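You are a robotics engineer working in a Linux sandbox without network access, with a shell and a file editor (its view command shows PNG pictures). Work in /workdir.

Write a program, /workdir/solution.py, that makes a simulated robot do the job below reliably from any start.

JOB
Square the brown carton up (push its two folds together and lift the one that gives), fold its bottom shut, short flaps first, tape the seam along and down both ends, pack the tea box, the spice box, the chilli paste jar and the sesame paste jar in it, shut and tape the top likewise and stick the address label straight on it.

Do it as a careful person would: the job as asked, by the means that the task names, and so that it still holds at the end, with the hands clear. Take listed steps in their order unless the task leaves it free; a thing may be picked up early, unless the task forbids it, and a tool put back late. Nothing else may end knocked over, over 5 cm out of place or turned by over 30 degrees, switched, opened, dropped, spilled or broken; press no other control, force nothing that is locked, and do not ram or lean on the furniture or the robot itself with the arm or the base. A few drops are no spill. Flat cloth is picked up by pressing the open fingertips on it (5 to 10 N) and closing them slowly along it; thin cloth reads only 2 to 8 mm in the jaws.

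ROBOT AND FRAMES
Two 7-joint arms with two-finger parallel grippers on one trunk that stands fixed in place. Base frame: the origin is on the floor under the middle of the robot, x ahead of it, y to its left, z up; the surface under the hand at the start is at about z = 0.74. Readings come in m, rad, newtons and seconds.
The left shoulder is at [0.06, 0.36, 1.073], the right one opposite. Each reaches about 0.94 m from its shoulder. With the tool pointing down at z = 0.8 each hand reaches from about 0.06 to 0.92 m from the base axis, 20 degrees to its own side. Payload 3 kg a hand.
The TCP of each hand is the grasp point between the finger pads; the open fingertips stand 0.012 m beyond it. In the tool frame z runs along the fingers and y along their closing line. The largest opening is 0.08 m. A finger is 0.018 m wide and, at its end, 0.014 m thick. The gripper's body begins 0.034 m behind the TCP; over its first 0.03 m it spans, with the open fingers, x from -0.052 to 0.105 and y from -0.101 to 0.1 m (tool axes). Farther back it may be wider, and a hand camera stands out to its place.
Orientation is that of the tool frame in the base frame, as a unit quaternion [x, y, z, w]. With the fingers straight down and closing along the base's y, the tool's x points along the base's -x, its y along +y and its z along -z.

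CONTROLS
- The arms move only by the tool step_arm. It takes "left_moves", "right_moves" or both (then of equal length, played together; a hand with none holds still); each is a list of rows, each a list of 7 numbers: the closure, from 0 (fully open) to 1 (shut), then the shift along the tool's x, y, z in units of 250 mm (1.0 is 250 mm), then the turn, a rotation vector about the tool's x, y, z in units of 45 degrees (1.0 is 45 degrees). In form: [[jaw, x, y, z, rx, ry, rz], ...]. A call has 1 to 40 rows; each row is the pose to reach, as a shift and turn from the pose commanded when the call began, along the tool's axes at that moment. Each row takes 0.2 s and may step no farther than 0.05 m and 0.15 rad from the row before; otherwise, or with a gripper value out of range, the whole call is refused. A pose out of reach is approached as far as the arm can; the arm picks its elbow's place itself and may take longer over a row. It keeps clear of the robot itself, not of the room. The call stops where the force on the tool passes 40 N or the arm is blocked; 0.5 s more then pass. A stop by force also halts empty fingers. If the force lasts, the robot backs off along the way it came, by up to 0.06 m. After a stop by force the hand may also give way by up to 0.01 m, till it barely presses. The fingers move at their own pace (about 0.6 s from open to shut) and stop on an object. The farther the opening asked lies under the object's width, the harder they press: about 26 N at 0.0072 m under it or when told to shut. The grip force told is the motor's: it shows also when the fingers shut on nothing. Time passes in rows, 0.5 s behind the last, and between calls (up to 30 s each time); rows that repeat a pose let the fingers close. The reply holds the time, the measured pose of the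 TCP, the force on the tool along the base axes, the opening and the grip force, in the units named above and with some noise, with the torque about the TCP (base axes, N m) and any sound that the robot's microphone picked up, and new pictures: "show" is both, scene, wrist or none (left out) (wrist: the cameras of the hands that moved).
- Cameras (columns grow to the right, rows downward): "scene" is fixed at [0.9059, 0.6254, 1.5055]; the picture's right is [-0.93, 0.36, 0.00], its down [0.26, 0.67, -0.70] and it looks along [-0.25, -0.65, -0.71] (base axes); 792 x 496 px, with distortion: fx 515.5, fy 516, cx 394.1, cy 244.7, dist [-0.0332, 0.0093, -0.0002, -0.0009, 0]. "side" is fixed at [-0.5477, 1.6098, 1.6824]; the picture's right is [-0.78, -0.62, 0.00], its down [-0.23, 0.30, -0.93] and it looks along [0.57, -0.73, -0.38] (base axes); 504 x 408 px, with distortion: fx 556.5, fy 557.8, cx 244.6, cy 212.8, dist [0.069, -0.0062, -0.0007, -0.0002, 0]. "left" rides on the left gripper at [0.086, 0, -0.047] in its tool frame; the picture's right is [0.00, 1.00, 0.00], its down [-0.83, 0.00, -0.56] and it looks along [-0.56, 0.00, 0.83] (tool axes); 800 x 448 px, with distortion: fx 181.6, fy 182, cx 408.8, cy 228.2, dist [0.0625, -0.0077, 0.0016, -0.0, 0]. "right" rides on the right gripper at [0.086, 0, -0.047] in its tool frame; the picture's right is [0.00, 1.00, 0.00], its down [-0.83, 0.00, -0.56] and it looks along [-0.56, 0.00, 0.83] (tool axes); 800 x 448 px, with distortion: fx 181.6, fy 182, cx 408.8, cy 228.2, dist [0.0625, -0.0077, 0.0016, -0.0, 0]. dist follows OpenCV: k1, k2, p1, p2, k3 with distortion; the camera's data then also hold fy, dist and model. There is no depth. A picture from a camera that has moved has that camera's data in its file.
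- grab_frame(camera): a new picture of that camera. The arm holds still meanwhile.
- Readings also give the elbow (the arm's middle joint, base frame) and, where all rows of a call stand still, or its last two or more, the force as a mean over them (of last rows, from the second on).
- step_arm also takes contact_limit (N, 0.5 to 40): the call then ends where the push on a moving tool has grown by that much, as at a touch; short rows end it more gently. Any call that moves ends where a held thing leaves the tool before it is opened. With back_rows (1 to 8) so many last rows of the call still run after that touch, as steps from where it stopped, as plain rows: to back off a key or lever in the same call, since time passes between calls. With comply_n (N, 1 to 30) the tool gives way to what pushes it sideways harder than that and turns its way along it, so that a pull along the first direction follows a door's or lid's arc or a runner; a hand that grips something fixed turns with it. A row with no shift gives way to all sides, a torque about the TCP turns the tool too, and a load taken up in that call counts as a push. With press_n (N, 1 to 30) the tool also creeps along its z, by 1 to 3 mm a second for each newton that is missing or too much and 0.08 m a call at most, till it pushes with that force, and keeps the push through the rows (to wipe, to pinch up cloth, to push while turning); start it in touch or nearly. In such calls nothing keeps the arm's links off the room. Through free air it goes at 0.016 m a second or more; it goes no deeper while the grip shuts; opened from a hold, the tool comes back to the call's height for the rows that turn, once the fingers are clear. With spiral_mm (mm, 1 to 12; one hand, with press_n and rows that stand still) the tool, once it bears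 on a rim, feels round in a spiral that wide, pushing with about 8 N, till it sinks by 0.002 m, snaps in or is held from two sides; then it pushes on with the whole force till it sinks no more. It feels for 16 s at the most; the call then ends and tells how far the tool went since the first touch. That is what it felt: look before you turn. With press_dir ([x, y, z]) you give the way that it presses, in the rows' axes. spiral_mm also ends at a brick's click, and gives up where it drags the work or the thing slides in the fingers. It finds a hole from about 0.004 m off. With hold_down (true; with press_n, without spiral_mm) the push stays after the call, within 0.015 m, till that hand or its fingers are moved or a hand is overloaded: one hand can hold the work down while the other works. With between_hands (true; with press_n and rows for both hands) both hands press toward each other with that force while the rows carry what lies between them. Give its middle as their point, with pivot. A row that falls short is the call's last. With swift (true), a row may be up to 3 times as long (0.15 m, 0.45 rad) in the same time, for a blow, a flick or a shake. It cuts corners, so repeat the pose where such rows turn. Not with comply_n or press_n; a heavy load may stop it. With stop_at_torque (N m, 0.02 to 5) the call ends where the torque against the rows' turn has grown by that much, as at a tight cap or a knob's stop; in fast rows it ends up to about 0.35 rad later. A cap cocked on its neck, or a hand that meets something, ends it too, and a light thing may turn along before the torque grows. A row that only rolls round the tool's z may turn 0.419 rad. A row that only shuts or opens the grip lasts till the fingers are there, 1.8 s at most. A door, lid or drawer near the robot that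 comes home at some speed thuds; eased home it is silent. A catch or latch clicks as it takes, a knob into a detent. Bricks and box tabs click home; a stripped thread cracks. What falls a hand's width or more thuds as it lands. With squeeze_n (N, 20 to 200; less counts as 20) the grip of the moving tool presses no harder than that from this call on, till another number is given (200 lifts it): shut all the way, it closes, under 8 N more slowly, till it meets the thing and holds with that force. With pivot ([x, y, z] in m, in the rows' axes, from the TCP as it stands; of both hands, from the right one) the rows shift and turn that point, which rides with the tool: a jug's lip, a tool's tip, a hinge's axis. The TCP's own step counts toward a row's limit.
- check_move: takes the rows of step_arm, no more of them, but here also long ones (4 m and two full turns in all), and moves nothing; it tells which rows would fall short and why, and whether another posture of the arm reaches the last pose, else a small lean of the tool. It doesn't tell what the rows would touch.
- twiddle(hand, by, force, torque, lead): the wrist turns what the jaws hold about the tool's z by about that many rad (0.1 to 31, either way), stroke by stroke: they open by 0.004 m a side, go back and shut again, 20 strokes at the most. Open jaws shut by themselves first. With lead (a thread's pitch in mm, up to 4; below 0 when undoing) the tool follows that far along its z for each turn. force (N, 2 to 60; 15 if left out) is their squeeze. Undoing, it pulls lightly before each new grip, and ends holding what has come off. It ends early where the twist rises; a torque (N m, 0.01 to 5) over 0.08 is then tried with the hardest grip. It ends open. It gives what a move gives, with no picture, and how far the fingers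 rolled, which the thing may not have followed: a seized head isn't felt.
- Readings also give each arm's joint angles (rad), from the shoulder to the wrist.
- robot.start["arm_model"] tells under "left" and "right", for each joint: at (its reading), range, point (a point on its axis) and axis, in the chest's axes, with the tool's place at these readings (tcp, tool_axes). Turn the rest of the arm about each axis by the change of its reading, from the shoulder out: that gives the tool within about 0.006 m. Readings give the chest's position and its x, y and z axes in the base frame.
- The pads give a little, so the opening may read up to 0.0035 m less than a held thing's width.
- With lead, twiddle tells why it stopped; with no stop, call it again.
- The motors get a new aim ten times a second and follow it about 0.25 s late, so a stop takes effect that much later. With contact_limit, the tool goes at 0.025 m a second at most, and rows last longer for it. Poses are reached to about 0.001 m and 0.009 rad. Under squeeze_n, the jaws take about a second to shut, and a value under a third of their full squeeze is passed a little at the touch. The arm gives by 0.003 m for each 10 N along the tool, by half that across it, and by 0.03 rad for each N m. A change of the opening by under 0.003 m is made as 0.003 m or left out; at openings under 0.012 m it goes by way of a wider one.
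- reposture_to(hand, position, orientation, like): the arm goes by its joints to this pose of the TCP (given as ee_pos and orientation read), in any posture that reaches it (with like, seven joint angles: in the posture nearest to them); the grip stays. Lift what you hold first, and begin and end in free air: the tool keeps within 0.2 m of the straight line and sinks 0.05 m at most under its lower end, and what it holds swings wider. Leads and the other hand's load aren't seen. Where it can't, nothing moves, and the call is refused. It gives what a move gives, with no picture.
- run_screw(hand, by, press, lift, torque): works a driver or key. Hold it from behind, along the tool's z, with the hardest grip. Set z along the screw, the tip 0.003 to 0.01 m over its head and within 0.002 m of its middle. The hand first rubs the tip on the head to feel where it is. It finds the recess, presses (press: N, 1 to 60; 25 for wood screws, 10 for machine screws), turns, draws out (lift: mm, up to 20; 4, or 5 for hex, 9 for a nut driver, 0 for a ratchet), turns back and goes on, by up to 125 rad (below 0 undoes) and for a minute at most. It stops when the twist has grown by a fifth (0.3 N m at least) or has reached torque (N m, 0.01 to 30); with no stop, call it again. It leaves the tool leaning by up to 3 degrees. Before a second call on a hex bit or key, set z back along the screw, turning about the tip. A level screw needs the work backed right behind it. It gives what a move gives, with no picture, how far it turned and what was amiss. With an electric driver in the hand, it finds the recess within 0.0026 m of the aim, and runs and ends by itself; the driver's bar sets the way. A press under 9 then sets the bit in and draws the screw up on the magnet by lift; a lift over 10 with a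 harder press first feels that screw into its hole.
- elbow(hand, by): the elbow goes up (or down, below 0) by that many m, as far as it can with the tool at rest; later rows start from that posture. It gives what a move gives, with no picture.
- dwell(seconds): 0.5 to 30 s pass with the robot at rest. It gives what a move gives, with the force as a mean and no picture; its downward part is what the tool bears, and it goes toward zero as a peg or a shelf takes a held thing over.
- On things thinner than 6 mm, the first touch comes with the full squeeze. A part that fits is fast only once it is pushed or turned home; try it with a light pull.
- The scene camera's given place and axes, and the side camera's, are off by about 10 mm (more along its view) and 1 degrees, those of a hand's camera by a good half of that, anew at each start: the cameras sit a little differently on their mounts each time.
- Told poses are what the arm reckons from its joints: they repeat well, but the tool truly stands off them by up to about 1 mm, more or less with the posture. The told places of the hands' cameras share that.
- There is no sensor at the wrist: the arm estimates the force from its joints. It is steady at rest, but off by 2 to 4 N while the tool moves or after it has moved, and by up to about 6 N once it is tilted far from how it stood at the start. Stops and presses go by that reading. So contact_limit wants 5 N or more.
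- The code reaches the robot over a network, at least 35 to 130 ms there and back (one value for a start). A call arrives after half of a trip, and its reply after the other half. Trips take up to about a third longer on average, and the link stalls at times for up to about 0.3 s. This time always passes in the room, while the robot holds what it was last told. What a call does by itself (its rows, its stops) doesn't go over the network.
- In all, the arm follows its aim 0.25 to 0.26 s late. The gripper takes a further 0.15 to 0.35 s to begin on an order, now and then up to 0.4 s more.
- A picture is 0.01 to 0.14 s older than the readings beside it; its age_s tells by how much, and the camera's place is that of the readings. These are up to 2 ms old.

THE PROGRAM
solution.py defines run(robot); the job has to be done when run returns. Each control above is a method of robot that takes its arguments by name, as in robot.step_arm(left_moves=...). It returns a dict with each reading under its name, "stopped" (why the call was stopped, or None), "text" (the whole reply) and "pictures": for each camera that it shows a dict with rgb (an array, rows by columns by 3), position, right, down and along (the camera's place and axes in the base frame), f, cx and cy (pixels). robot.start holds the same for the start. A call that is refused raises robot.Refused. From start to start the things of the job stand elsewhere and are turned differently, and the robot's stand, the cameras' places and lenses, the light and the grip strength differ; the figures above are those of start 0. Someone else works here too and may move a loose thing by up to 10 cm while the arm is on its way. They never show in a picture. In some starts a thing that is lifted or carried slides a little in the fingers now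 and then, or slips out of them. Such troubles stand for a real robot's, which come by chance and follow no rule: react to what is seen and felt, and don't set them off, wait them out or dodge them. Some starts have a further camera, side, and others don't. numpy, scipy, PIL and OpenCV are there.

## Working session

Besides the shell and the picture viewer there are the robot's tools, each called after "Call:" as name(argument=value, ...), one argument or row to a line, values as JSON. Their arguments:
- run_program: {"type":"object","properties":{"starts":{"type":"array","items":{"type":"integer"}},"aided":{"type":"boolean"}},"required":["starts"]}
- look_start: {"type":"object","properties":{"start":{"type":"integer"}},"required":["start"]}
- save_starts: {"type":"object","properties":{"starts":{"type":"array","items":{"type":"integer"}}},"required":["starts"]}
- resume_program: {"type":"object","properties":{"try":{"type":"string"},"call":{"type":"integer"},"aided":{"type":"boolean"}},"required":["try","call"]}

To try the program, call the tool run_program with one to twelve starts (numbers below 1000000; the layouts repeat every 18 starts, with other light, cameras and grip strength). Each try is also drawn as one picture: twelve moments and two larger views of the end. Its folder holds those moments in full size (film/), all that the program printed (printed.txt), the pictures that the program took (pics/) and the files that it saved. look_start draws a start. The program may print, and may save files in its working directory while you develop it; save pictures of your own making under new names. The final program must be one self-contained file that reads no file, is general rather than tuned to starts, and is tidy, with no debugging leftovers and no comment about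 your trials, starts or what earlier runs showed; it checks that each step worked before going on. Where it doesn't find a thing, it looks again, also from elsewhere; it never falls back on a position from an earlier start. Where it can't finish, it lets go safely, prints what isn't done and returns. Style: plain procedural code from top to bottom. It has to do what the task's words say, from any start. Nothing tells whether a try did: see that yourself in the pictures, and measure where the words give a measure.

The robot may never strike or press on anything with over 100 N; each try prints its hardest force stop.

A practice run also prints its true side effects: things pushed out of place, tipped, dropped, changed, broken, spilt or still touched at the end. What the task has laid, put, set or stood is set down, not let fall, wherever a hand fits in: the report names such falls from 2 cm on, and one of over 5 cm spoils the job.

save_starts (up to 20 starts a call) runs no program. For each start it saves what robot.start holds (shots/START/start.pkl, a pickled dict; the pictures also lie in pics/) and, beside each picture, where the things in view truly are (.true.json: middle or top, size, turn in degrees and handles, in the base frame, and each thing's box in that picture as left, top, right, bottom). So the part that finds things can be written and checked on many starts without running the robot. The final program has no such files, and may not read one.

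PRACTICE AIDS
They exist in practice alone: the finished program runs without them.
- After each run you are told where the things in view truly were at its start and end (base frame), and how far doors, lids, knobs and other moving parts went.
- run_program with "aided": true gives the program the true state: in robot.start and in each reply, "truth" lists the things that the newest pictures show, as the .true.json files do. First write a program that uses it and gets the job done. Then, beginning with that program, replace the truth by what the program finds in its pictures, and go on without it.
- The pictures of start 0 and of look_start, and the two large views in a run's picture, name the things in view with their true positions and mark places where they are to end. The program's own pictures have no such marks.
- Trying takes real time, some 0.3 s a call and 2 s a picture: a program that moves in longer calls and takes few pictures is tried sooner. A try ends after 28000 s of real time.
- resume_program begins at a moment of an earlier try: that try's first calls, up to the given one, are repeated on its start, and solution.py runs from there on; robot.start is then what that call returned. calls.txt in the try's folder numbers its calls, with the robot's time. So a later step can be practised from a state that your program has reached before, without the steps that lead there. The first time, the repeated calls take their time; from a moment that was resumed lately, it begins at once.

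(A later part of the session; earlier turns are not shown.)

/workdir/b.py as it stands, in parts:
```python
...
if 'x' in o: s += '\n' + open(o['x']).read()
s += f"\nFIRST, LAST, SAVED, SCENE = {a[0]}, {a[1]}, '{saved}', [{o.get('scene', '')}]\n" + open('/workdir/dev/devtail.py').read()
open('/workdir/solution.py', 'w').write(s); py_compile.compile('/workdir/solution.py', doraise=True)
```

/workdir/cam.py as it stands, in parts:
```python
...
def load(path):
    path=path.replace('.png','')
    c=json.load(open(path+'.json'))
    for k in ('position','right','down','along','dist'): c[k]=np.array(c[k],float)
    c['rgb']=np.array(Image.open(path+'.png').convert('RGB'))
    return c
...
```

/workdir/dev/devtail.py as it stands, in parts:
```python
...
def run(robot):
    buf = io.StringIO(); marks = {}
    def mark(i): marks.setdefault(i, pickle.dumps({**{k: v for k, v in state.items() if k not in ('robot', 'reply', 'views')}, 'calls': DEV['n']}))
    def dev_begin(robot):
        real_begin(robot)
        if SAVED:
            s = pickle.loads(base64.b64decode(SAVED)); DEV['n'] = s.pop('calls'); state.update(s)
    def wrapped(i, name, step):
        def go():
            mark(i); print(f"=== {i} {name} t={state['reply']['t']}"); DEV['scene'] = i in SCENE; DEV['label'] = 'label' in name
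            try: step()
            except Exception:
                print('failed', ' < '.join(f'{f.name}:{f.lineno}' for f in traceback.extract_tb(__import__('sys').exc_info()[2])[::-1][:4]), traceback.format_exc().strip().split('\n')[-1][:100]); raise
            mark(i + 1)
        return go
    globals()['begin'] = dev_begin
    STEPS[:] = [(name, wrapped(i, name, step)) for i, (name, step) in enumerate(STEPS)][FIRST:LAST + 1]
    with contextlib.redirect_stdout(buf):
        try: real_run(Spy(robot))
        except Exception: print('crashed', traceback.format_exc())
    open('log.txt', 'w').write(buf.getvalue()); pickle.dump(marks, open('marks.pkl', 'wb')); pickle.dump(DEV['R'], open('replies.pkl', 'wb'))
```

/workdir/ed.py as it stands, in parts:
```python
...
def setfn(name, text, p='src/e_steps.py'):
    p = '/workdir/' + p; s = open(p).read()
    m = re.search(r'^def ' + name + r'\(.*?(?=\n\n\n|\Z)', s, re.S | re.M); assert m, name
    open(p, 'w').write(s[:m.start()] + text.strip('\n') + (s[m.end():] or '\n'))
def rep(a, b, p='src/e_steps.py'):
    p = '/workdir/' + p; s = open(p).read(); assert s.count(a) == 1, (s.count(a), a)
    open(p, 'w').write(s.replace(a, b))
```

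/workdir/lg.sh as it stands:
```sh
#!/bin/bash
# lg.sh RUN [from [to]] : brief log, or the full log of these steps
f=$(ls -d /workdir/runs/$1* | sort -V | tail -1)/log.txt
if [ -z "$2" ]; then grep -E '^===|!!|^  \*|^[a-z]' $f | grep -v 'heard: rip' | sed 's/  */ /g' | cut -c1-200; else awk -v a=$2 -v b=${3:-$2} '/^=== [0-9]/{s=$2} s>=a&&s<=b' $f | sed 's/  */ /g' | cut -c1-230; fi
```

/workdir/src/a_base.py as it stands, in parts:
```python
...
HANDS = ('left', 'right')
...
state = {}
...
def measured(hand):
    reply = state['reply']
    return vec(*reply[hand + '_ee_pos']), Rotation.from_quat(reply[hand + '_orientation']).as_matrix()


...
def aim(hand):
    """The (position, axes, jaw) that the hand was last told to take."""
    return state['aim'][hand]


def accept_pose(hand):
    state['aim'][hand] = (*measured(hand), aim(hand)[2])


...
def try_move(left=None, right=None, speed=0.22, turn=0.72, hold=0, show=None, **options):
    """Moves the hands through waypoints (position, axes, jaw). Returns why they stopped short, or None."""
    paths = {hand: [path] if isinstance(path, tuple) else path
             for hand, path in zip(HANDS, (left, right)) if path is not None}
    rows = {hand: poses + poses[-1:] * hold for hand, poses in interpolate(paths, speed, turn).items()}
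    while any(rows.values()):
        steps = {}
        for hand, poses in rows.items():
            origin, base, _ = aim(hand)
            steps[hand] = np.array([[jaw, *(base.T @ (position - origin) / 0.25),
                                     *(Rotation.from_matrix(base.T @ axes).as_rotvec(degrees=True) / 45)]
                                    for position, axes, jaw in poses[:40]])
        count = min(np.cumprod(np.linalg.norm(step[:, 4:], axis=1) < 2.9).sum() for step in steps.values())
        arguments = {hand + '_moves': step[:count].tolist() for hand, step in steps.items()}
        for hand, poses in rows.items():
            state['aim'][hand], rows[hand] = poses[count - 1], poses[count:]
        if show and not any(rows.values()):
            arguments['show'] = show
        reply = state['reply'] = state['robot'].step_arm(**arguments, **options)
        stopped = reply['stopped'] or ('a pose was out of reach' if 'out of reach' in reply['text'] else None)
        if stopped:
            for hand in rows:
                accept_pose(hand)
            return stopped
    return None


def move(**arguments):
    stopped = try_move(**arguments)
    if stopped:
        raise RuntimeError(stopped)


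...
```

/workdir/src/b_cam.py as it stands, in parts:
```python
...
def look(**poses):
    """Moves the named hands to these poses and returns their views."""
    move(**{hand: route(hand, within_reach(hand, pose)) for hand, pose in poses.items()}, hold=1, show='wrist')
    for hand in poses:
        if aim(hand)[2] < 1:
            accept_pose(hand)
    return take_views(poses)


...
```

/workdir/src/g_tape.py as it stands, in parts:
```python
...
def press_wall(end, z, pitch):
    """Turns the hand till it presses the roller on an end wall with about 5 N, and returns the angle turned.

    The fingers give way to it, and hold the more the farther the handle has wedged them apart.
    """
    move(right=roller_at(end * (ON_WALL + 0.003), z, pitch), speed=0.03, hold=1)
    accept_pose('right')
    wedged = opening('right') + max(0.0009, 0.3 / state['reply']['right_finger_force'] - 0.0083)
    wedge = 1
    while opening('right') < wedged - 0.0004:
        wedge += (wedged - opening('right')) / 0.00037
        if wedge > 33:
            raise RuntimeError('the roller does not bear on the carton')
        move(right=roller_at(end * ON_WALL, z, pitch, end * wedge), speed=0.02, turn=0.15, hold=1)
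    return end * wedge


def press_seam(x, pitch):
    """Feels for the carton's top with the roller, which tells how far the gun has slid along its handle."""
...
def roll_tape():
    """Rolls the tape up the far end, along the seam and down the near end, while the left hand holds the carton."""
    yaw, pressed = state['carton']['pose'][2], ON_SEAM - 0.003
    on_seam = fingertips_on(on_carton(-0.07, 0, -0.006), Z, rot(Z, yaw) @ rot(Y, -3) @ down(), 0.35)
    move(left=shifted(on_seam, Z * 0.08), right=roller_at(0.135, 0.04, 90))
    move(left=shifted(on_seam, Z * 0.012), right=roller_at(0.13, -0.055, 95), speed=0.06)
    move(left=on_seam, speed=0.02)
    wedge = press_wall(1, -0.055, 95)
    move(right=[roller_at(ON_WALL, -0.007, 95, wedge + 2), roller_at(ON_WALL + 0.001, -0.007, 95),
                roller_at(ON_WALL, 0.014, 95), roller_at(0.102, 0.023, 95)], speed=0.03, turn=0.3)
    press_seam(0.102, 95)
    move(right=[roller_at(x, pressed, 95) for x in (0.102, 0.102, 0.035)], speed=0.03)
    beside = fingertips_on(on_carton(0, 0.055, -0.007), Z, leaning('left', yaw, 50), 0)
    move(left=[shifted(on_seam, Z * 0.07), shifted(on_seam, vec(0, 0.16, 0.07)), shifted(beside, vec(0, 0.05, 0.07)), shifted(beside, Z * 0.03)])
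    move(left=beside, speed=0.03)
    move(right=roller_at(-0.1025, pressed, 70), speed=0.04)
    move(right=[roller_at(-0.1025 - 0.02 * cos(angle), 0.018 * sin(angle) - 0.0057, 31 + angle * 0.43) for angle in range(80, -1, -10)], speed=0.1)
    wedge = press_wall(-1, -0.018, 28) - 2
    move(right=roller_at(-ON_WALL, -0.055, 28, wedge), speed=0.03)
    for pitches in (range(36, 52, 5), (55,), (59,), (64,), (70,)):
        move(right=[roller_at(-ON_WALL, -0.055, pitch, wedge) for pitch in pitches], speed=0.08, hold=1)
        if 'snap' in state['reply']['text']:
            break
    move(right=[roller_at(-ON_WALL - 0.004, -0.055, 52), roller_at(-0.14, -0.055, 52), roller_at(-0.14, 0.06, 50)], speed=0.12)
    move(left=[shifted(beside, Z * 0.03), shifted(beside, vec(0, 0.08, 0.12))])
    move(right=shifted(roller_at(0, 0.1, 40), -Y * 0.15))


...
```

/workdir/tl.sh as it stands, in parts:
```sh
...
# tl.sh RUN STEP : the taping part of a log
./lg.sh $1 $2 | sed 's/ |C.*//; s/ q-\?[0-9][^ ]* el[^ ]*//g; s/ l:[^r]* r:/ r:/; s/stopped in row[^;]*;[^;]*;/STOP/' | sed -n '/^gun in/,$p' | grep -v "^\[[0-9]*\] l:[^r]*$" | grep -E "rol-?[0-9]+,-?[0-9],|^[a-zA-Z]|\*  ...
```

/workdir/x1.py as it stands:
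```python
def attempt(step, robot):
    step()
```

```bash
cd /workdir && ./lg.sh 053 8 | sed 's/ q-\?[0-9][^ ]* el[^ ]*//g' | sed -n '/^slid/,$p' | cut -c1-150 | head -36
```

```text
slid 7.3
[115] r:652,27,1119 e1,-0,3 F1,3,5 w22 !!heard: rip, rip; rol35,-0,12 T0.38 a0.1 
[116] l:565,88,962 e1,-2,6 F5,2,3 w80 
[117] l:566,88,933 e2,-2,7 F4,2,8 w80 
[118] l:566,88,933 e2,-2,7 F5,1,6 w80 r:430,23,1118 F1,2,1 w23 !!heard: rip, rip, rip, rip; rol-99,-1,8 T-0.04 a-0.8 
[119] l:566,88,933 e2,-2,7 F5,1,6 w80 r:296,21,1038 e1,-0,-3 F1,3,-6 w22 !!heard: rip; rol-122,-1,-9 T0.48 a-0.1 
[120] l:566,88,933 e2,-2,7 F5,1,7 w80 r:289,21,1018 e1,0,-3 F-0,1,-4 w22 !!rol-122,-0,-21 T0.40 a-0.2 
[121] l:566,88,933 e2,-2,7 F5,0,6 w80 r:291,21,1021 F-0,1,-6 w22 !!rol-92,-1,31 T0.31 a-0.1 
failed press_wall:1254 < roll_tape:1286 < tape_seam:1317 < go:1556 RuntimeError: the roller does not bear on the carton
crashed Traceback (most recent call last):
 File "solution.py", line 1564, in run
 try: real_run(Spy(robot))
 ~~~~~~~~^^^^^^^^^^^^
 File "solution.py", line 1479, in run
 trouble = attempt(step, robot)
 File "solution.py", line 1492, in attempt
 step()
 ~~~~^^
 File "solution.py", line 1556, in go
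 try: step()
 ~~~~^^
 File "solution.py", line 1317, in tape_seam
 roll_tape()
 ~~~~~~~~~^^
 File "solution.py", line 1286, in roll_tape
 wedge = press_wall(-1, -0.018, 28) - 2
 ~~~~~~~~~~^^^^^^^^^^^^^^^^
 File "solution.py", line 1254, in press_wall
 raise RuntimeError('the roller does not bear on the carton')
RuntimeError: the roller does not bear on the carton
```

```bash
cd /workdir && python3 - <<'E'
from ed import *
F='src/f_flaps.py'; G='src/g_tape.py'
rep('''            for hand in rows:
                accept_pose(hand)
            return stopped''', '''            accept_poses()
            return stopped''', 'src/a_base.py')
setfn('accept_pose', '''
def accept_poses():
    """After a stop, both hands go on from where they are."""
    for hand in HANDS:
        state['aim'][hand] = (*measured(hand), aim(hand)[2])
''', 'src/a_base.py')
rep("        accept_pose(hand)\n", "        accept_poses()\n", 'src/a_base.py')
rep('''    for hand in poses:
        if aim(hand)[2] < 1:
            accept_pose(hand)
''', '', 'src/b_cam.py')
rep("    accept_pose('right')\n", "", G)
rep("    press_seam(0.102, 95)\n", "    press_seam(0.102, 95)\n    move(left=on_seam, speed=0.02)\n", G)
rep("raise", "raise", 'dev/devtail.py')
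rep("print('crashed', traceback.format_exc())", "print('crashed', traceback.format_exc().strip().split('\\n')[-1])", 'dev/devtail.py')
E
grep -n "accept_pose" src/*.py; grep -h "out of reach" runs/048_start27/log.txt | head -1 | cut -c100-400; python3 - <<'E'
import pickle
R=pickle.load(open('/workdir/runs/048_start19/replies.pkl','rb')); print(R[164][0]['text'][-330:], R[164][0]['stopped'])
E
python3 b.py 8 8 049_start34 x=x1.py
```

```text
src/a_base.py:74:def accept_poses():
src/a_base.py:122:            accept_poses()
src/a_base.py:188:        accept_poses()
f reach, approached as far as the arm can: row 5 (row 5: the arm is stretched; short by 0.012 m and 0.087 rad) 
22, 0.07, 0.1]
right_width: 0.0798
right_finger_force: 0.0
right_joint angles: [0.147, -0.051, 0.271, 2.229, 0.26, 0.89, -1.314]
right_elbow: [0.12, -0.329, 1.3929]
left joints allow a turn about the tool's z of: [3.316, -2.967]
chest position: [-0.0, 0.0001, 1.073]
chest axes: [[1.0, 0.0, 0.0], [0.0, 1.0, 0.0], [0.0, 0.0, 1.0]] None
resume at call 96
```

Call:
resume_program(
  try="049_start34",
  call=96,
  aided=true,
)

```text
start 34: the program ran to its end; ended at 361 s after 51 calls; force stops 0; side effects: none; picture: runs/054_start34/film.png
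truly, at the start (base frame, m): brown carton middle [0.588, -0.111, 0.742], turned -84.0 degrees; tea box middle [0.584, 0.057, 0.777], turned 99.0 degrees; brown carton inside top [0.544, -0.116, 0.819], turned -84.0 degrees; spice box middle [0.471, 0.188, 0.775], turned 24.0 degrees; chilli paste jar middle [0.676, 0.174, 0.777], turned 82.0 degrees; sesame paste jar middle [0.791, 0.091, 0.773], turned 139.0 degrees; address label middle [0.878, -0.414, 0.815], turned -122.0 degrees; brown carton back bottom flap middle [0.515, -0.27, 0.751], turned to 0.0 degrees (shut 90.0, open 0.0); brown carton back wall middle [0.603, -0.261, 0.751], turned to 178.0 degrees (shut 90.0, open 0.0); brown carton front bottom flap middle [0.5, -0.12, 0.742], turned to 0.0 degrees (shut 90.0, open 0.0); brown carton left bottom flap middle [0.501, -0.09, 0.748], turned to 0.0 degrees (shut 90.0, open 0.0); brown carton left wall middle [0.585, -0.081, 0.748], turned to 2.0 degrees (shut 90.0, open 0.0); brown carton back top flap middle [0.692, -0.252, 0.751], turned to 0.0 degrees (shut 90.0, open 0.0); brown carton front top flap middle [0.677, -0.103, 0.742], turned to 0.0 degrees (shut 90.0, open 0.0); red tape gun middle [0.633, -0.437, 0.769], turned 22.0 degrees; brown carton left top flap middle [0.67, -0.073, 0.748], turned to 0.0 degrees (shut 90.0, open 0.0)
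truly, at the end (base frame, m): brown carton middle [0.57, -0.049, 0.866], turned 3.0 degrees; tea box middle [0.579, 0.686, 0.777], turned 90.0 degrees; brown carton inside top [0.567, 0.028, 0.911], turned 3.0 degrees; spice box middle [0.48, 0.686, 0.775], turned 90.0 degrees; chilli paste jar middle [0.579, 0.58, 0.777], turned 82.0 degrees; sesame paste jar middle [0.48, 0.578, 0.773], turned 139.0 degrees; address label middle [0.878, -0.414, 0.815], turned -122.0 degrees; brown carton back bottom flap middle [0.572, 0.067, 0.917], turned to 90.3 degrees (shut 90.0, open 0.0); brown carton back wall middle [0.57, 0.105, 0.866], turned to 92.6 degrees (shut 90.0, open 0.0); red tape gun middle [0.637, -0.435, 0.769], turned 23.0 degrees; brown carton right bottom flap middle [0.639, 0.033, 0.913], turned to 90.0 degrees (shut 90.0, open 0.0); brown carton left bottom flap middle [0.502, 0.024, 0.913], turned to 90.0 degrees (shut 90.0, open 0.0); brown carton front bottom flap middle [0.569, -0.01, 0.917], turned to 90.3 degrees (shut 90.0, open 0.0); brown carton back top flap middle [0.57, 0.105, 0.778], turned to 0.2 degrees (shut 90.0, open 0.0); brown carton left wall middle [0.463, 0.024, 0.866], turned to 87.4 degrees (shut 90.0, open 0.0); brown carton right wall middle [0.677, 0.033, 0.866], turned to 87.4 degrees (shut 90.0, open 0.0)
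truly, parts that move: brown carton back bottom flap turns from 90 (shut) to 0 (open) degrees: 0 at the start, 0 to 90.3 on the way, 90.3 at the end; brown carton back wall turns from 90 (shut) to 0 (open) degrees: 178 at the start, 92.5 to 178 on the way, 92.6 at the end; brown carton front bottom flap turns from 90 (shut) to 0 (open) degrees: 0 at the start, 0 to 90.3 on the way, 90.3 at the end; brown carton left bottom flap turns from 90 (shut) to 0 (open) degrees: 0 at the start, 0 to 90 on the way, 90 at the end; brown carton left wall turns from 90 (shut) to 0 (open) degrees: 2 at the start, 2 to 87.5 on the way, 87.4 at the end; brown carton back top flap turns from 90 (shut) to 0 (open) degrees: 0 at the start, 0 to 0.8 on the way, 0.2 at the end; brown carton front top flap turns from 90 (shut) to 0 (open) degrees: 0 at the start, 0 to 2 on the way, 0.8 at the end; brown carton left top flap turns from 90 (shut) to 0 (open) degrees: 0 at the start, 0 to 0 on the way, 0 at the end
```

```bash
cd /workdir && ./lg.sh 054 8 | sed 's/ q-\?[0-9][^ ]* el[^ ]*//g; s/ |C.*//' | sed -n '/^slid/,$p' | cut -c1-150 | head -36
```

```text
slid 6.7
[115] l:496,23,931 e1,-1,6 F-2,-0,15 w52 
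[116] l:496,23,931 e1,-1,5 F-1,-1,15 w52 r:651,28,1118 e0,0,3 F3,3,5 w22 !!heard: rip, rip; rol34,-0,12 T0.54 a0.3 
[117] l:565,89,956 F6,1,2 w80 
[118] l:566,89,933 e1,-0,7 F4,3,23 w80 
[119] l:566,90,933 e1,0,7 F4,1,22 w80 r:430,25,1120 F1,2,1 w22 !!heard: rip, rip, rip, rip; rol-101,-0,10 T-0.05 a-0.5 
[120] l:566,90,933 e2,0,7 F5,1,22 w80 r:296,23,1040 F-0,3,-3 w22 !!rol-124,-0,-8 T0.29 a0.3 
[121] l:566,90,933 e1,0,7 F5,1,22 w80 r:289,23,1020 F-1,2,-5 w22 !!rol-124,1,-19 T0.57 a-0.1 
[122] l:566,90,933 e1,0,7 F4,1,21 w80 r:290,24,1019 e-2,1,-2 F-7,3,-3 w27 !!heard: rip; rol-97,1,24 T1.03 a1.2 
[123] l:566,90,933 e1,0,7 F4,1,21 w80 r:290,23,1019 e-2,1,-1 F-6,2,-6 w28 !!rol-95,1,29 T0.98 a1.0 
[124] l:566,90,933 e1,0,7 F5,0,22 w80 r:290,24,982 e-2,1,-1 F-7,3,-5 w28 !!heard: rip; rol-92,2,-1 T1.12 a1.0 
[125] l:566,90,933 e1,0,7 F5,0,22 w80 r:350,24,1033 e-2,1,-1 F-7,2,-6 w29 !!heard: snap; rol-73,0,-17 T1.36 a1.0 
[126] l:566,90,933 e2,0,7 F5,0,22 w80 r:328,24,1147 F-0,1,-6 w24 !!rol-140,1,60 T0.40 a-0.3 
[127] l:564,170,1046 F3,-2,3 w80 
[128] r:440,-124,1167 e-1,2,-1 F-2,0,-4 w24 !!rol-4,-148,99 T0.44 a0.1 
[129] r:592,-471,817 F0,0,-5 w22 !!rol209,-458,-101 T0.41 a0.0 
[130] r:592,-471,781 F-1,-2,-2 w22 !!rol210,-458,-134 T0.00 a-0.7 
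[131] r:593,-471,770 F1,-1,-0 w22 !!rol210,-458,-145 T-0.09 a-0.9 
[132] r:592,-471,819 F-1,-1,-4 w48 
[133] r:568,-451,910 F0,-0,-1 w80 
[134] r:569,-481,910 F-0,1,-1 w80 
[135] r:569,-481,911 F-0,1,-1 w80
 * gun 636,-434 22.8 (87 89) true 637,-435,769 y23 t0 
[136] r:569,-481,1040 F1,-0,-2 w80 
[137] l:546,175,1116 F0,-1,-1 w80 r:545,-123,1116 e-0,2,-1 F1,-1,-2 w80
[138] reposture_to l:546,175,1116 F0,-1,0 w80 
 * carton True 570,29 y2.5 sk2.4 81/80/82/83 (94 0) true 567,28,911 y3 t 87 b:90/90/90/90 t:1/0/./.
[139] l:540,268,1049 F2,-1,1 w80 r:560,-211,1049 F-0,1,-0 w80 
[140] l:710,35,1008 F-0,-2,-2 w80
[141] l:540,268,1048 F1,-1,0 w80 r:561,-211,1048 F-0,-0,-1 w80 
[142] r:430,24,1008 e-0,2,-1 F1,-2,-1 w80
tape 3 4 4 4 4 7 6 7 6 7 7 7 7 7 6 8 8 8 9 9 7 6 6 7 7 7 7 7 6 6
[143] l:550,178,1116 F1,0,0 w80 r:549,-121,1116 F0,2,-3 w80
 * carton True 570,29 y2.5 sk2.2 80/79/83/83 (96 0) true 567,28,911 y3 t 87 b:90/90/90/90 t:1/0/./.
The carton is packed, taped and labelled.
[144] l:550,178,1060 F-0,-1,0 w80 
```

```bash
cd /workdir && ls && wc -l src/*.py && cat src/a_base.py src/b_cam.py
```

```text
__pycache__
b.py
cam.py
cartons.py
dev
ed.py
kin.py
lg.sh
mk.sh
mont.py
mounts.pkl
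o1.txt
o2.txt
off.py
out.sh
pics
runs
shots
sm.sh
solution.py
src
start0
t1.py
t2.py
t3.py
t4.py
t5.py
t6.py
tl.sh
truth.py
x1.py
  200 src/a_base.py
  142 src/b_cam.py
  139 src/c_see.py
  164 src/d_things.py
  275 src/e_steps.py
  214 src/f_flaps.py
  353 src/g_tape.py
 1487 total
"""Sets up the flat carton, tapes its bottom, packs it, tapes its top and sticks the label on it.

Lengths are in metres, angles in degrees, places in the base frame.
"""
import cv2
import numpy as np
from scipy.optimize import least_squares
from scipy.spatial.transform import Rotation

TABLE = 0.74
HANDS = ('left', 'right')
SIDE = {'left': 1, 'right': -1}
X, Y, Z = np.eye(3)

state = {}


# ---------------------------------------------------------------- geometry

def vec(*values):
    return np.array(values, float)


def unit(v):
    return v / np.linalg.norm(v, axis=-1, keepdims=True)


def sin(angle):
    return np.sin(np.radians(angle))


def cos(angle):
    return np.cos(np.radians(angle))


def wrap(angle, period=360):
    return (angle + period / 2) % period - period / 2


def rot(axis, angle):
    return Rotation.from_rotvec(axis * np.radians(angle)).as_matrix()


def down(yaw=0):
    """Tool axes with the fingers pointing down; at yaw 0 the hand camera is on the robot's side."""
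    return rot(Z, yaw) @ np.diag([-1.0, 1.0, -1.0])


def bearing(hand, point):
    """Direction of a point as seen from that arm's shoulder."""
    return np.degrees(np.arctan2(point[1] - 0.36 * SIDE[hand], point[0] - 0.06))


# ---------------------------------------------------------------- moving

def measured(hand):
    reply = state['reply']
    return vec(*reply[hand + '_ee_pos']), Rotation.from_quat(reply[hand + '_orientation']).as_matrix()


def force(hand):
    return vec(*state['reply'][hand + '_wrist_force'])


def opening(hand):
    return state['reply'][hand + '_width']


def aim(hand):
    """The (position, axes, jaw) that the hand was last told to take."""
    return state['aim'][hand]


def accept_poses():
    """After a stop, both hands go on from where they are."""
    for hand in HANDS:
        state['aim'][hand] = (*measured(hand), aim(hand)[2])


def interpolate(paths, speed, turn):
    """Cuts the hands' waypoints into rows of equal number; None in a waypoint keeps that value."""
    now = {hand: aim(hand) for hand in paths}
    rows = {hand: [] for hand in paths}
    for index in range(max(map(len, paths.values()))):
        goals, turns, count = {}, {}, 1
        for hand, path in paths.items():
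            given = (*path[min(index, len(path) - 1)], None, None)
            goals[hand] = tuple(old if new is None else new for old, new in zip(now[hand], given))
            turns[hand] = Rotation.from_matrix(now[hand][1].T @ goals[hand][1]).as_rotvec()
            pace = min(speed, 0.12 if goals[hand][0][2] < TABLE + 0.07 else 0.245)
            count = max(count, np.linalg.norm(goals[hand][0] - now[hand][0]) / (0.2 * pace),
                        np.linalg.norm(turns[hand]) / min(0.145, 0.2 * turn))
        for share in np.linspace(0, 1, int(np.ceil(count - 1e-6)) + 1)[1:]:
            for hand, (position, axes, _) in now.items():
                rows[hand].append((position + share * (goals[hand][0] - position),
                                   axes @ Rotation.from_rotvec(share * turns[hand]).as_matrix(), goals[hand][2]))
        now = goals
    return rows


def try_move(left=None, right=None, speed=0.22, turn=0.72, hold=0, show=None, **options):
    """Moves the hands through waypoints (position, axes, jaw). Returns why they stopped short, or None."""
    paths = {hand: [path] if isinstance(path, tuple) else path
             for hand, path in zip(HANDS, (left, right)) if path is not None}
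    rows = {hand: poses + poses[-1:] * hold for hand, poses in interpolate(paths, speed, turn).items()}
    while any(rows.values()):
        steps = {}
        for hand, poses in rows.items():
            origin, base, _ = aim(hand)
            steps[hand] = np.array([[jaw, *(base.T @ (position - origin) / 0.25),
                                     *(Rotation.from_matrix(base.T @ axes).as_rotvec(degrees=True) / 45)]
                                    for position, axes, jaw in poses[:40]])
        count = min(np.cumprod(np.linalg.norm(step[:, 4:], axis=1) < 2.9).sum() for step in steps.values())
        arguments = {hand + '_moves': step[:count].tolist() for hand, step in steps.items()}
        for hand, poses in rows.items():
            state['aim'][hand], rows[hand] = poses[count - 1], poses[count:]
        if show and not any(rows.values()):
            arguments['show'] = show
        reply = state['reply'] = state['robot'].step_arm(**arguments, **options)
        stopped = reply['stopped'] or ('a pose was out of reach' if 'out of reach' in reply['text'] else None)
        if stopped:
            accept_poses()
            return stopped
    return None


def move(**arguments):
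    stopped = try_move(**arguments)
    if stopped:
        raise RuntimeError(stopped)


def move_both(path, **arguments):
    """Moves each hand through the waypoints that path(hand) gives."""
    move(**{hand: path(hand) for hand in HANDS}, **arguments)


def shifted(pose, by, jaw=None):
    return pose[0] + by, pose[1], pose[2] if jaw is None else jaw


def at_height(pose, height):
    return shifted(pose, Z * (height - pose[0][2]))


def heading(axes):
    return np.degrees(np.arctan2(-axes[1, 0], -axes[0, 0]))


def twist(hand, position, axes):
    """How far a downward hand's last joint is from the middle of its range, which ends at 164 degrees."""
    return wrap(heading(axes) - bearing(hand, position) + 45 * SIDE[hand])


def stretch(hand, position, axes):
    """Distance from the shoulder to the wrist, which cannot pass 0.72."""
    arm = position - 0.207 * axes[:, 2] - vec(0.06, 0.36 * SIDE[hand], 1.073)
    return np.linalg.norm(arm - 0.088 * unit(arm - (arm @ axes[:, 2]) * axes[:, 2]))


def within_reach(hand, pose):
    """The pose, drawn in toward the shoulder as far as the arm needs."""
    for _ in range(30):
        if stretch(hand, *pose[:2]) > 0.7:
            pose = shifted(pose, rot(Z, bearing(hand, pose[0])) @ X * -0.01)
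    return pose


def route(hand, goal):
    """Waypoints to a goal that turn a downward hand the way its last joint allows."""
    position, axes, _ = aim(hand)
    turn = twist(hand, *goal[:2]) + bearing(hand, goal[0]) - twist(hand, position, axes) - bearing(hand, position)
    return [((position + goal[0]) / 2, down(heading(axes) + turn / 2), goal[2]), goal] if abs(turn) > 150 else [goal]


def reposture(hand, pose):
    """Takes a downward pose in free air by way of the joints, with the elbow over the arm and the wrist unwound."""
    position, axes, _ = pose
    like = [np.radians(-SIDE[hand] * bearing(hand, position)), 0.2, 0, 1.9, 0, 1.0,
            np.radians(SIDE[hand] * twist(hand, position, axes) - 45)]
    try:
        state['reply'] = state['robot'].reposture_to(hand=hand, position=position.tolist(), like=list(map(float, like)),
                                                     orientation=Rotation.from_matrix(axes).as_quat().tolist())
    except state['robot'].Refused:
        return
    state['aim'][hand] = position, axes, aim(hand)[2]
    if state['reply']['stopped']:
        accept_poses()


def relax(hand):
    """Brings the elbow back where it has wandered sideways."""
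    if abs(state['reply'][hand + '_joint angles'][2]) > 0.55:
        reposture(hand, aim(hand))


def begin(robot):
    state.clear()
    state.update(robot=robot, reply=robot.start, mount={hand: np.zeros(6) for hand in HANDS}, packed=set())
    state['aim'] = {hand: (*measured(hand), 0.0) for hand in HANDS}


# ---------------------------------------------------------------- hand cameras

def block(low, high):
    """The eight corners of an axis-parallel block."""
    return np.array([[x, y, z] for x in (low[0], high[0]) for y in (low[1], high[1]) for z in (low[2], high[2])])


def drum(x, y, radius, low, high):
    """Points on the two rims of an upright cylinder."""
    return np.array([[x + radius * cos(a), y + radius * sin(a), z] for a in range(0, 360, 15) for z in (low, high)])


def hand_solids(hand):
    """Generous convex solids around the fingers, the gripper's body, the camera and the wrist."""
    position, axes = measured(hand)
    half = opening(hand) / 2
    finger = np.vstack([block((-0.012, half - 0.003, 0.015), (0.012, half + 0.018, -0.01)),
                        block((-0.014, half - 0.003, -0.025), (0.014, half + 0.03, -0.04))])
    solids = [finger, finger * [1, -1, 1], block((-0.055, -0.105, -0.036), (0.034, 0.105, -0.13)),
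              block((0.1, -0.03, -0.05), (0.12, 0.03, -0.12)), drum(0, 0, 0.06, -0.11, -0.28)]
    return [position + solid @ axes.T for solid in solids]


def camera(view):
    """Place and axes (right, down, along) of a view, corrected for how the camera sits on its mount."""
    error = state['mount'][view['hand']]
    return view['place'] + view['axes'] @ error[:3], view['axes'] @ Rotation.from_rotvec(error[3:]).as_matrix()


def project(view, points):
    local = (points - view['camera'][0]) @ view['camera'][1]
    return local[..., :2] / np.maximum(local[..., 2:], 0.004) * view['focal'] + view['centre']


def draw(view, solids):
    """Mask of the pixels that the convex solids cover."""
    mask = np.zeros(view['rgb'].shape[:2], np.uint8)
    for solid in solids:
        if ((solid - view['camera'][0]) @ view['camera'][1][:, 2]).min() > 0.004:
            cv2.fillConvexPoly(mask, cv2.convexHull(np.int32(project(view, solid) * 16)), 1, shift=4)
    return mask > 0


def update_view(view):
    view['camera'] = camera(view)
    view['clear'] = view['covered'] & ~draw(view, view['hands'])


def take_views(hands):
    """The undistorted pictures of these hands' cameras from the last reply, with the own and an empty other hand masked."""
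    views = []
    for hand in hands:
        picture = state['reply']['pictures'][hand]
        lens = np.array([[picture['f'], 0, picture['cx']], [0, picture.get('fy', picture['f']), picture['cy']], [0, 0, 1]])
        size = picture['rgb'].shape[1::-1]
        u, v = cv2.initUndistortRectifyMap(lens, vec(*picture.get('dist', [0] * 5)), None, lens, size, cv2.CV_32FC1)
        axes = Rotation.from_matrix(np.column_stack([picture[key] for key in ('right', 'down', 'along')])).as_matrix()
        views.append(dict(hand=hand, place=vec(*picture['position']), axes=axes, focal=np.diag(lens)[:2],
                          centre=lens[:2, 2], rgb=cv2.remap(np.ascontiguousarray(picture['rgb']), u, v, cv2.INTER_CUBIC),
                          covered=(u > 1) & (v > 2) & (u < size[0] - 2) & (v < size[1] - 2),
                          hands=[solid for each in HANDS if each == hand or aim(each)[2] < 1 for solid in hand_solids(each)]))
        update_view(views[-1])
    return views


def look(**poses):
    """Moves the named hands to these poses and returns their views."""
    move(**{hand: route(hand, within_reach(hand, pose)) for hand, pose in poses.items()}, hold=1, show='wrist')
    return take_views(poses)


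def sample(view, image, points):
    """An image's values where a grid of points falls in the view."""
    pixels = np.float32(np.clip(project(view, points), -9, 9999))
    return cv2.remap(np.float32(image), pixels[..., 0], pixels[..., 1], cv2.INTER_LINEAR)


def features(view, axes):
    """Directions (camera axes) and descriptors of the features seen when the view is turned to look along axes."""
    steps = np.arange(-400, 400) / 230
    grid = np.stack([*np.meshgrid(steps, steps[100:-100]), np.ones((600, 800))], -1) @ axes.T + view['camera'][0]
    grey = np.uint8(255 * (sample(view, view['rgb'][..., 1], grid) / 255) ** 0.7)
    usable = cv2.erode(np.uint8(sample(view, view['clear'], grid) > 0.99), np.ones((13, 13), np.uint8))
    sift = cv2.SIFT_create(600, contrastThreshold=0.02, enable_precise_upscale=True)
    points = {point.pt: cv2.KeyPoint(*point.pt, point.size, 0, 0, point.octave)
              for point in sift.detect(grey, usable) if point.size < 12}
    if len(points) < 3:
        return None
    points, descriptors = sift.compute(grey, list(points.values()))
    directions = np.array([[(point.pt[0] - 400) / 230, (point.pt[1] - 300) / 230, 1] for point in points])
    return unit(directions) @ axes.T @ view['camera'][1], descriptors


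def match_features(views):
    """Features seen in two views, as arrays of both views' numbers and of both directions."""
    numbers, directions = [], []
    for tilt in (0, -55, 70):
        found = [(number, *seen) for number, view in enumerate(views) if (seen := features(view, rot(Y, tilt) @ down(90)))]
        for count, (first, rays, descriptors) in enumerate(found):
            for second, other_rays, other_descriptors in found[:count]:
                for best, runner_up in cv2.BFMatcher().knnMatch(descriptors, other_descriptors, 2):
                    if best.distance < 0.7 * runner_up.distance:
                        numbers.append((first, second))
                        directions.append((rays[best.queryIdx], other_rays[best.trainIdx]))
    return np.array(numbers), np.array(directions)


def calibrate(views, matches, flat=None):
    """Finds how both cameras sit on their mounts, and returns the places of the features.

    The two rays to a feature must meet and, where the flat carton's pose is given, its print must lie at its true height.
    """
    numbers, directions = matches
    spread = np.tile([0.005] * 3 + [0.01] * 3, 2)

    def meet(errors):
        state['mount'] = dict(zip(HANDS, np.split(errors * spread, 2)))
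        places, axes = (np.array(part)[numbers] for part in zip(*map(camera, views)))
        a, b = np.einsum('nkij,nkj->kni', axes, directions)
        base, normal = places[:, 1] - places[:, 0], np.cross(a, b)
        angles = (normal * unit(base)).sum(1) / np.sqrt(2.02 - (a * unit(base)).sum(1) ** 2 - (b * unit(base)).sum(1) ** 2)
        depth = (np.cross(base, b) * normal).sum(1) / ((normal ** 2).sum(1) + 1e-9)
        return angles, places[:, 0] + a * depth[:, None], np.linalg.norm(normal, axis=1)

    def misses(errors):
        angles, points, _ = meet(errors)
        return np.concatenate([angles, 1.5 * (points[printed, 2] - TABLE - 0.0125), errors * 0.0007])

    errors = np.concatenate([state['mount'][hand] for hand in HANDS]) / spread
    angles, points, parallax = meet(errors)
    printed = np.zeros(len(angles), bool)
    if flat is not None:
        local = (points - placed([0, -0.075, 0.0125], flat)) @ rot(Z, flat[2])
        printed = (abs(local) < [0.045, 0.08, 0.025]).all(1) & (abs(angles) < 0.004) & (parallax > 0.3)
    for scale in (0.01, 0.004, 0.002):
        errors = least_squares(misses, errors, loss='cauchy', f_scale=scale, max_nfev=30).x
    angles, points, parallax = meet(errors)
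    for view in views:
        update_view(view)
    return points[(abs(angles) < 0.003) & (parallax > 0.2)]
```

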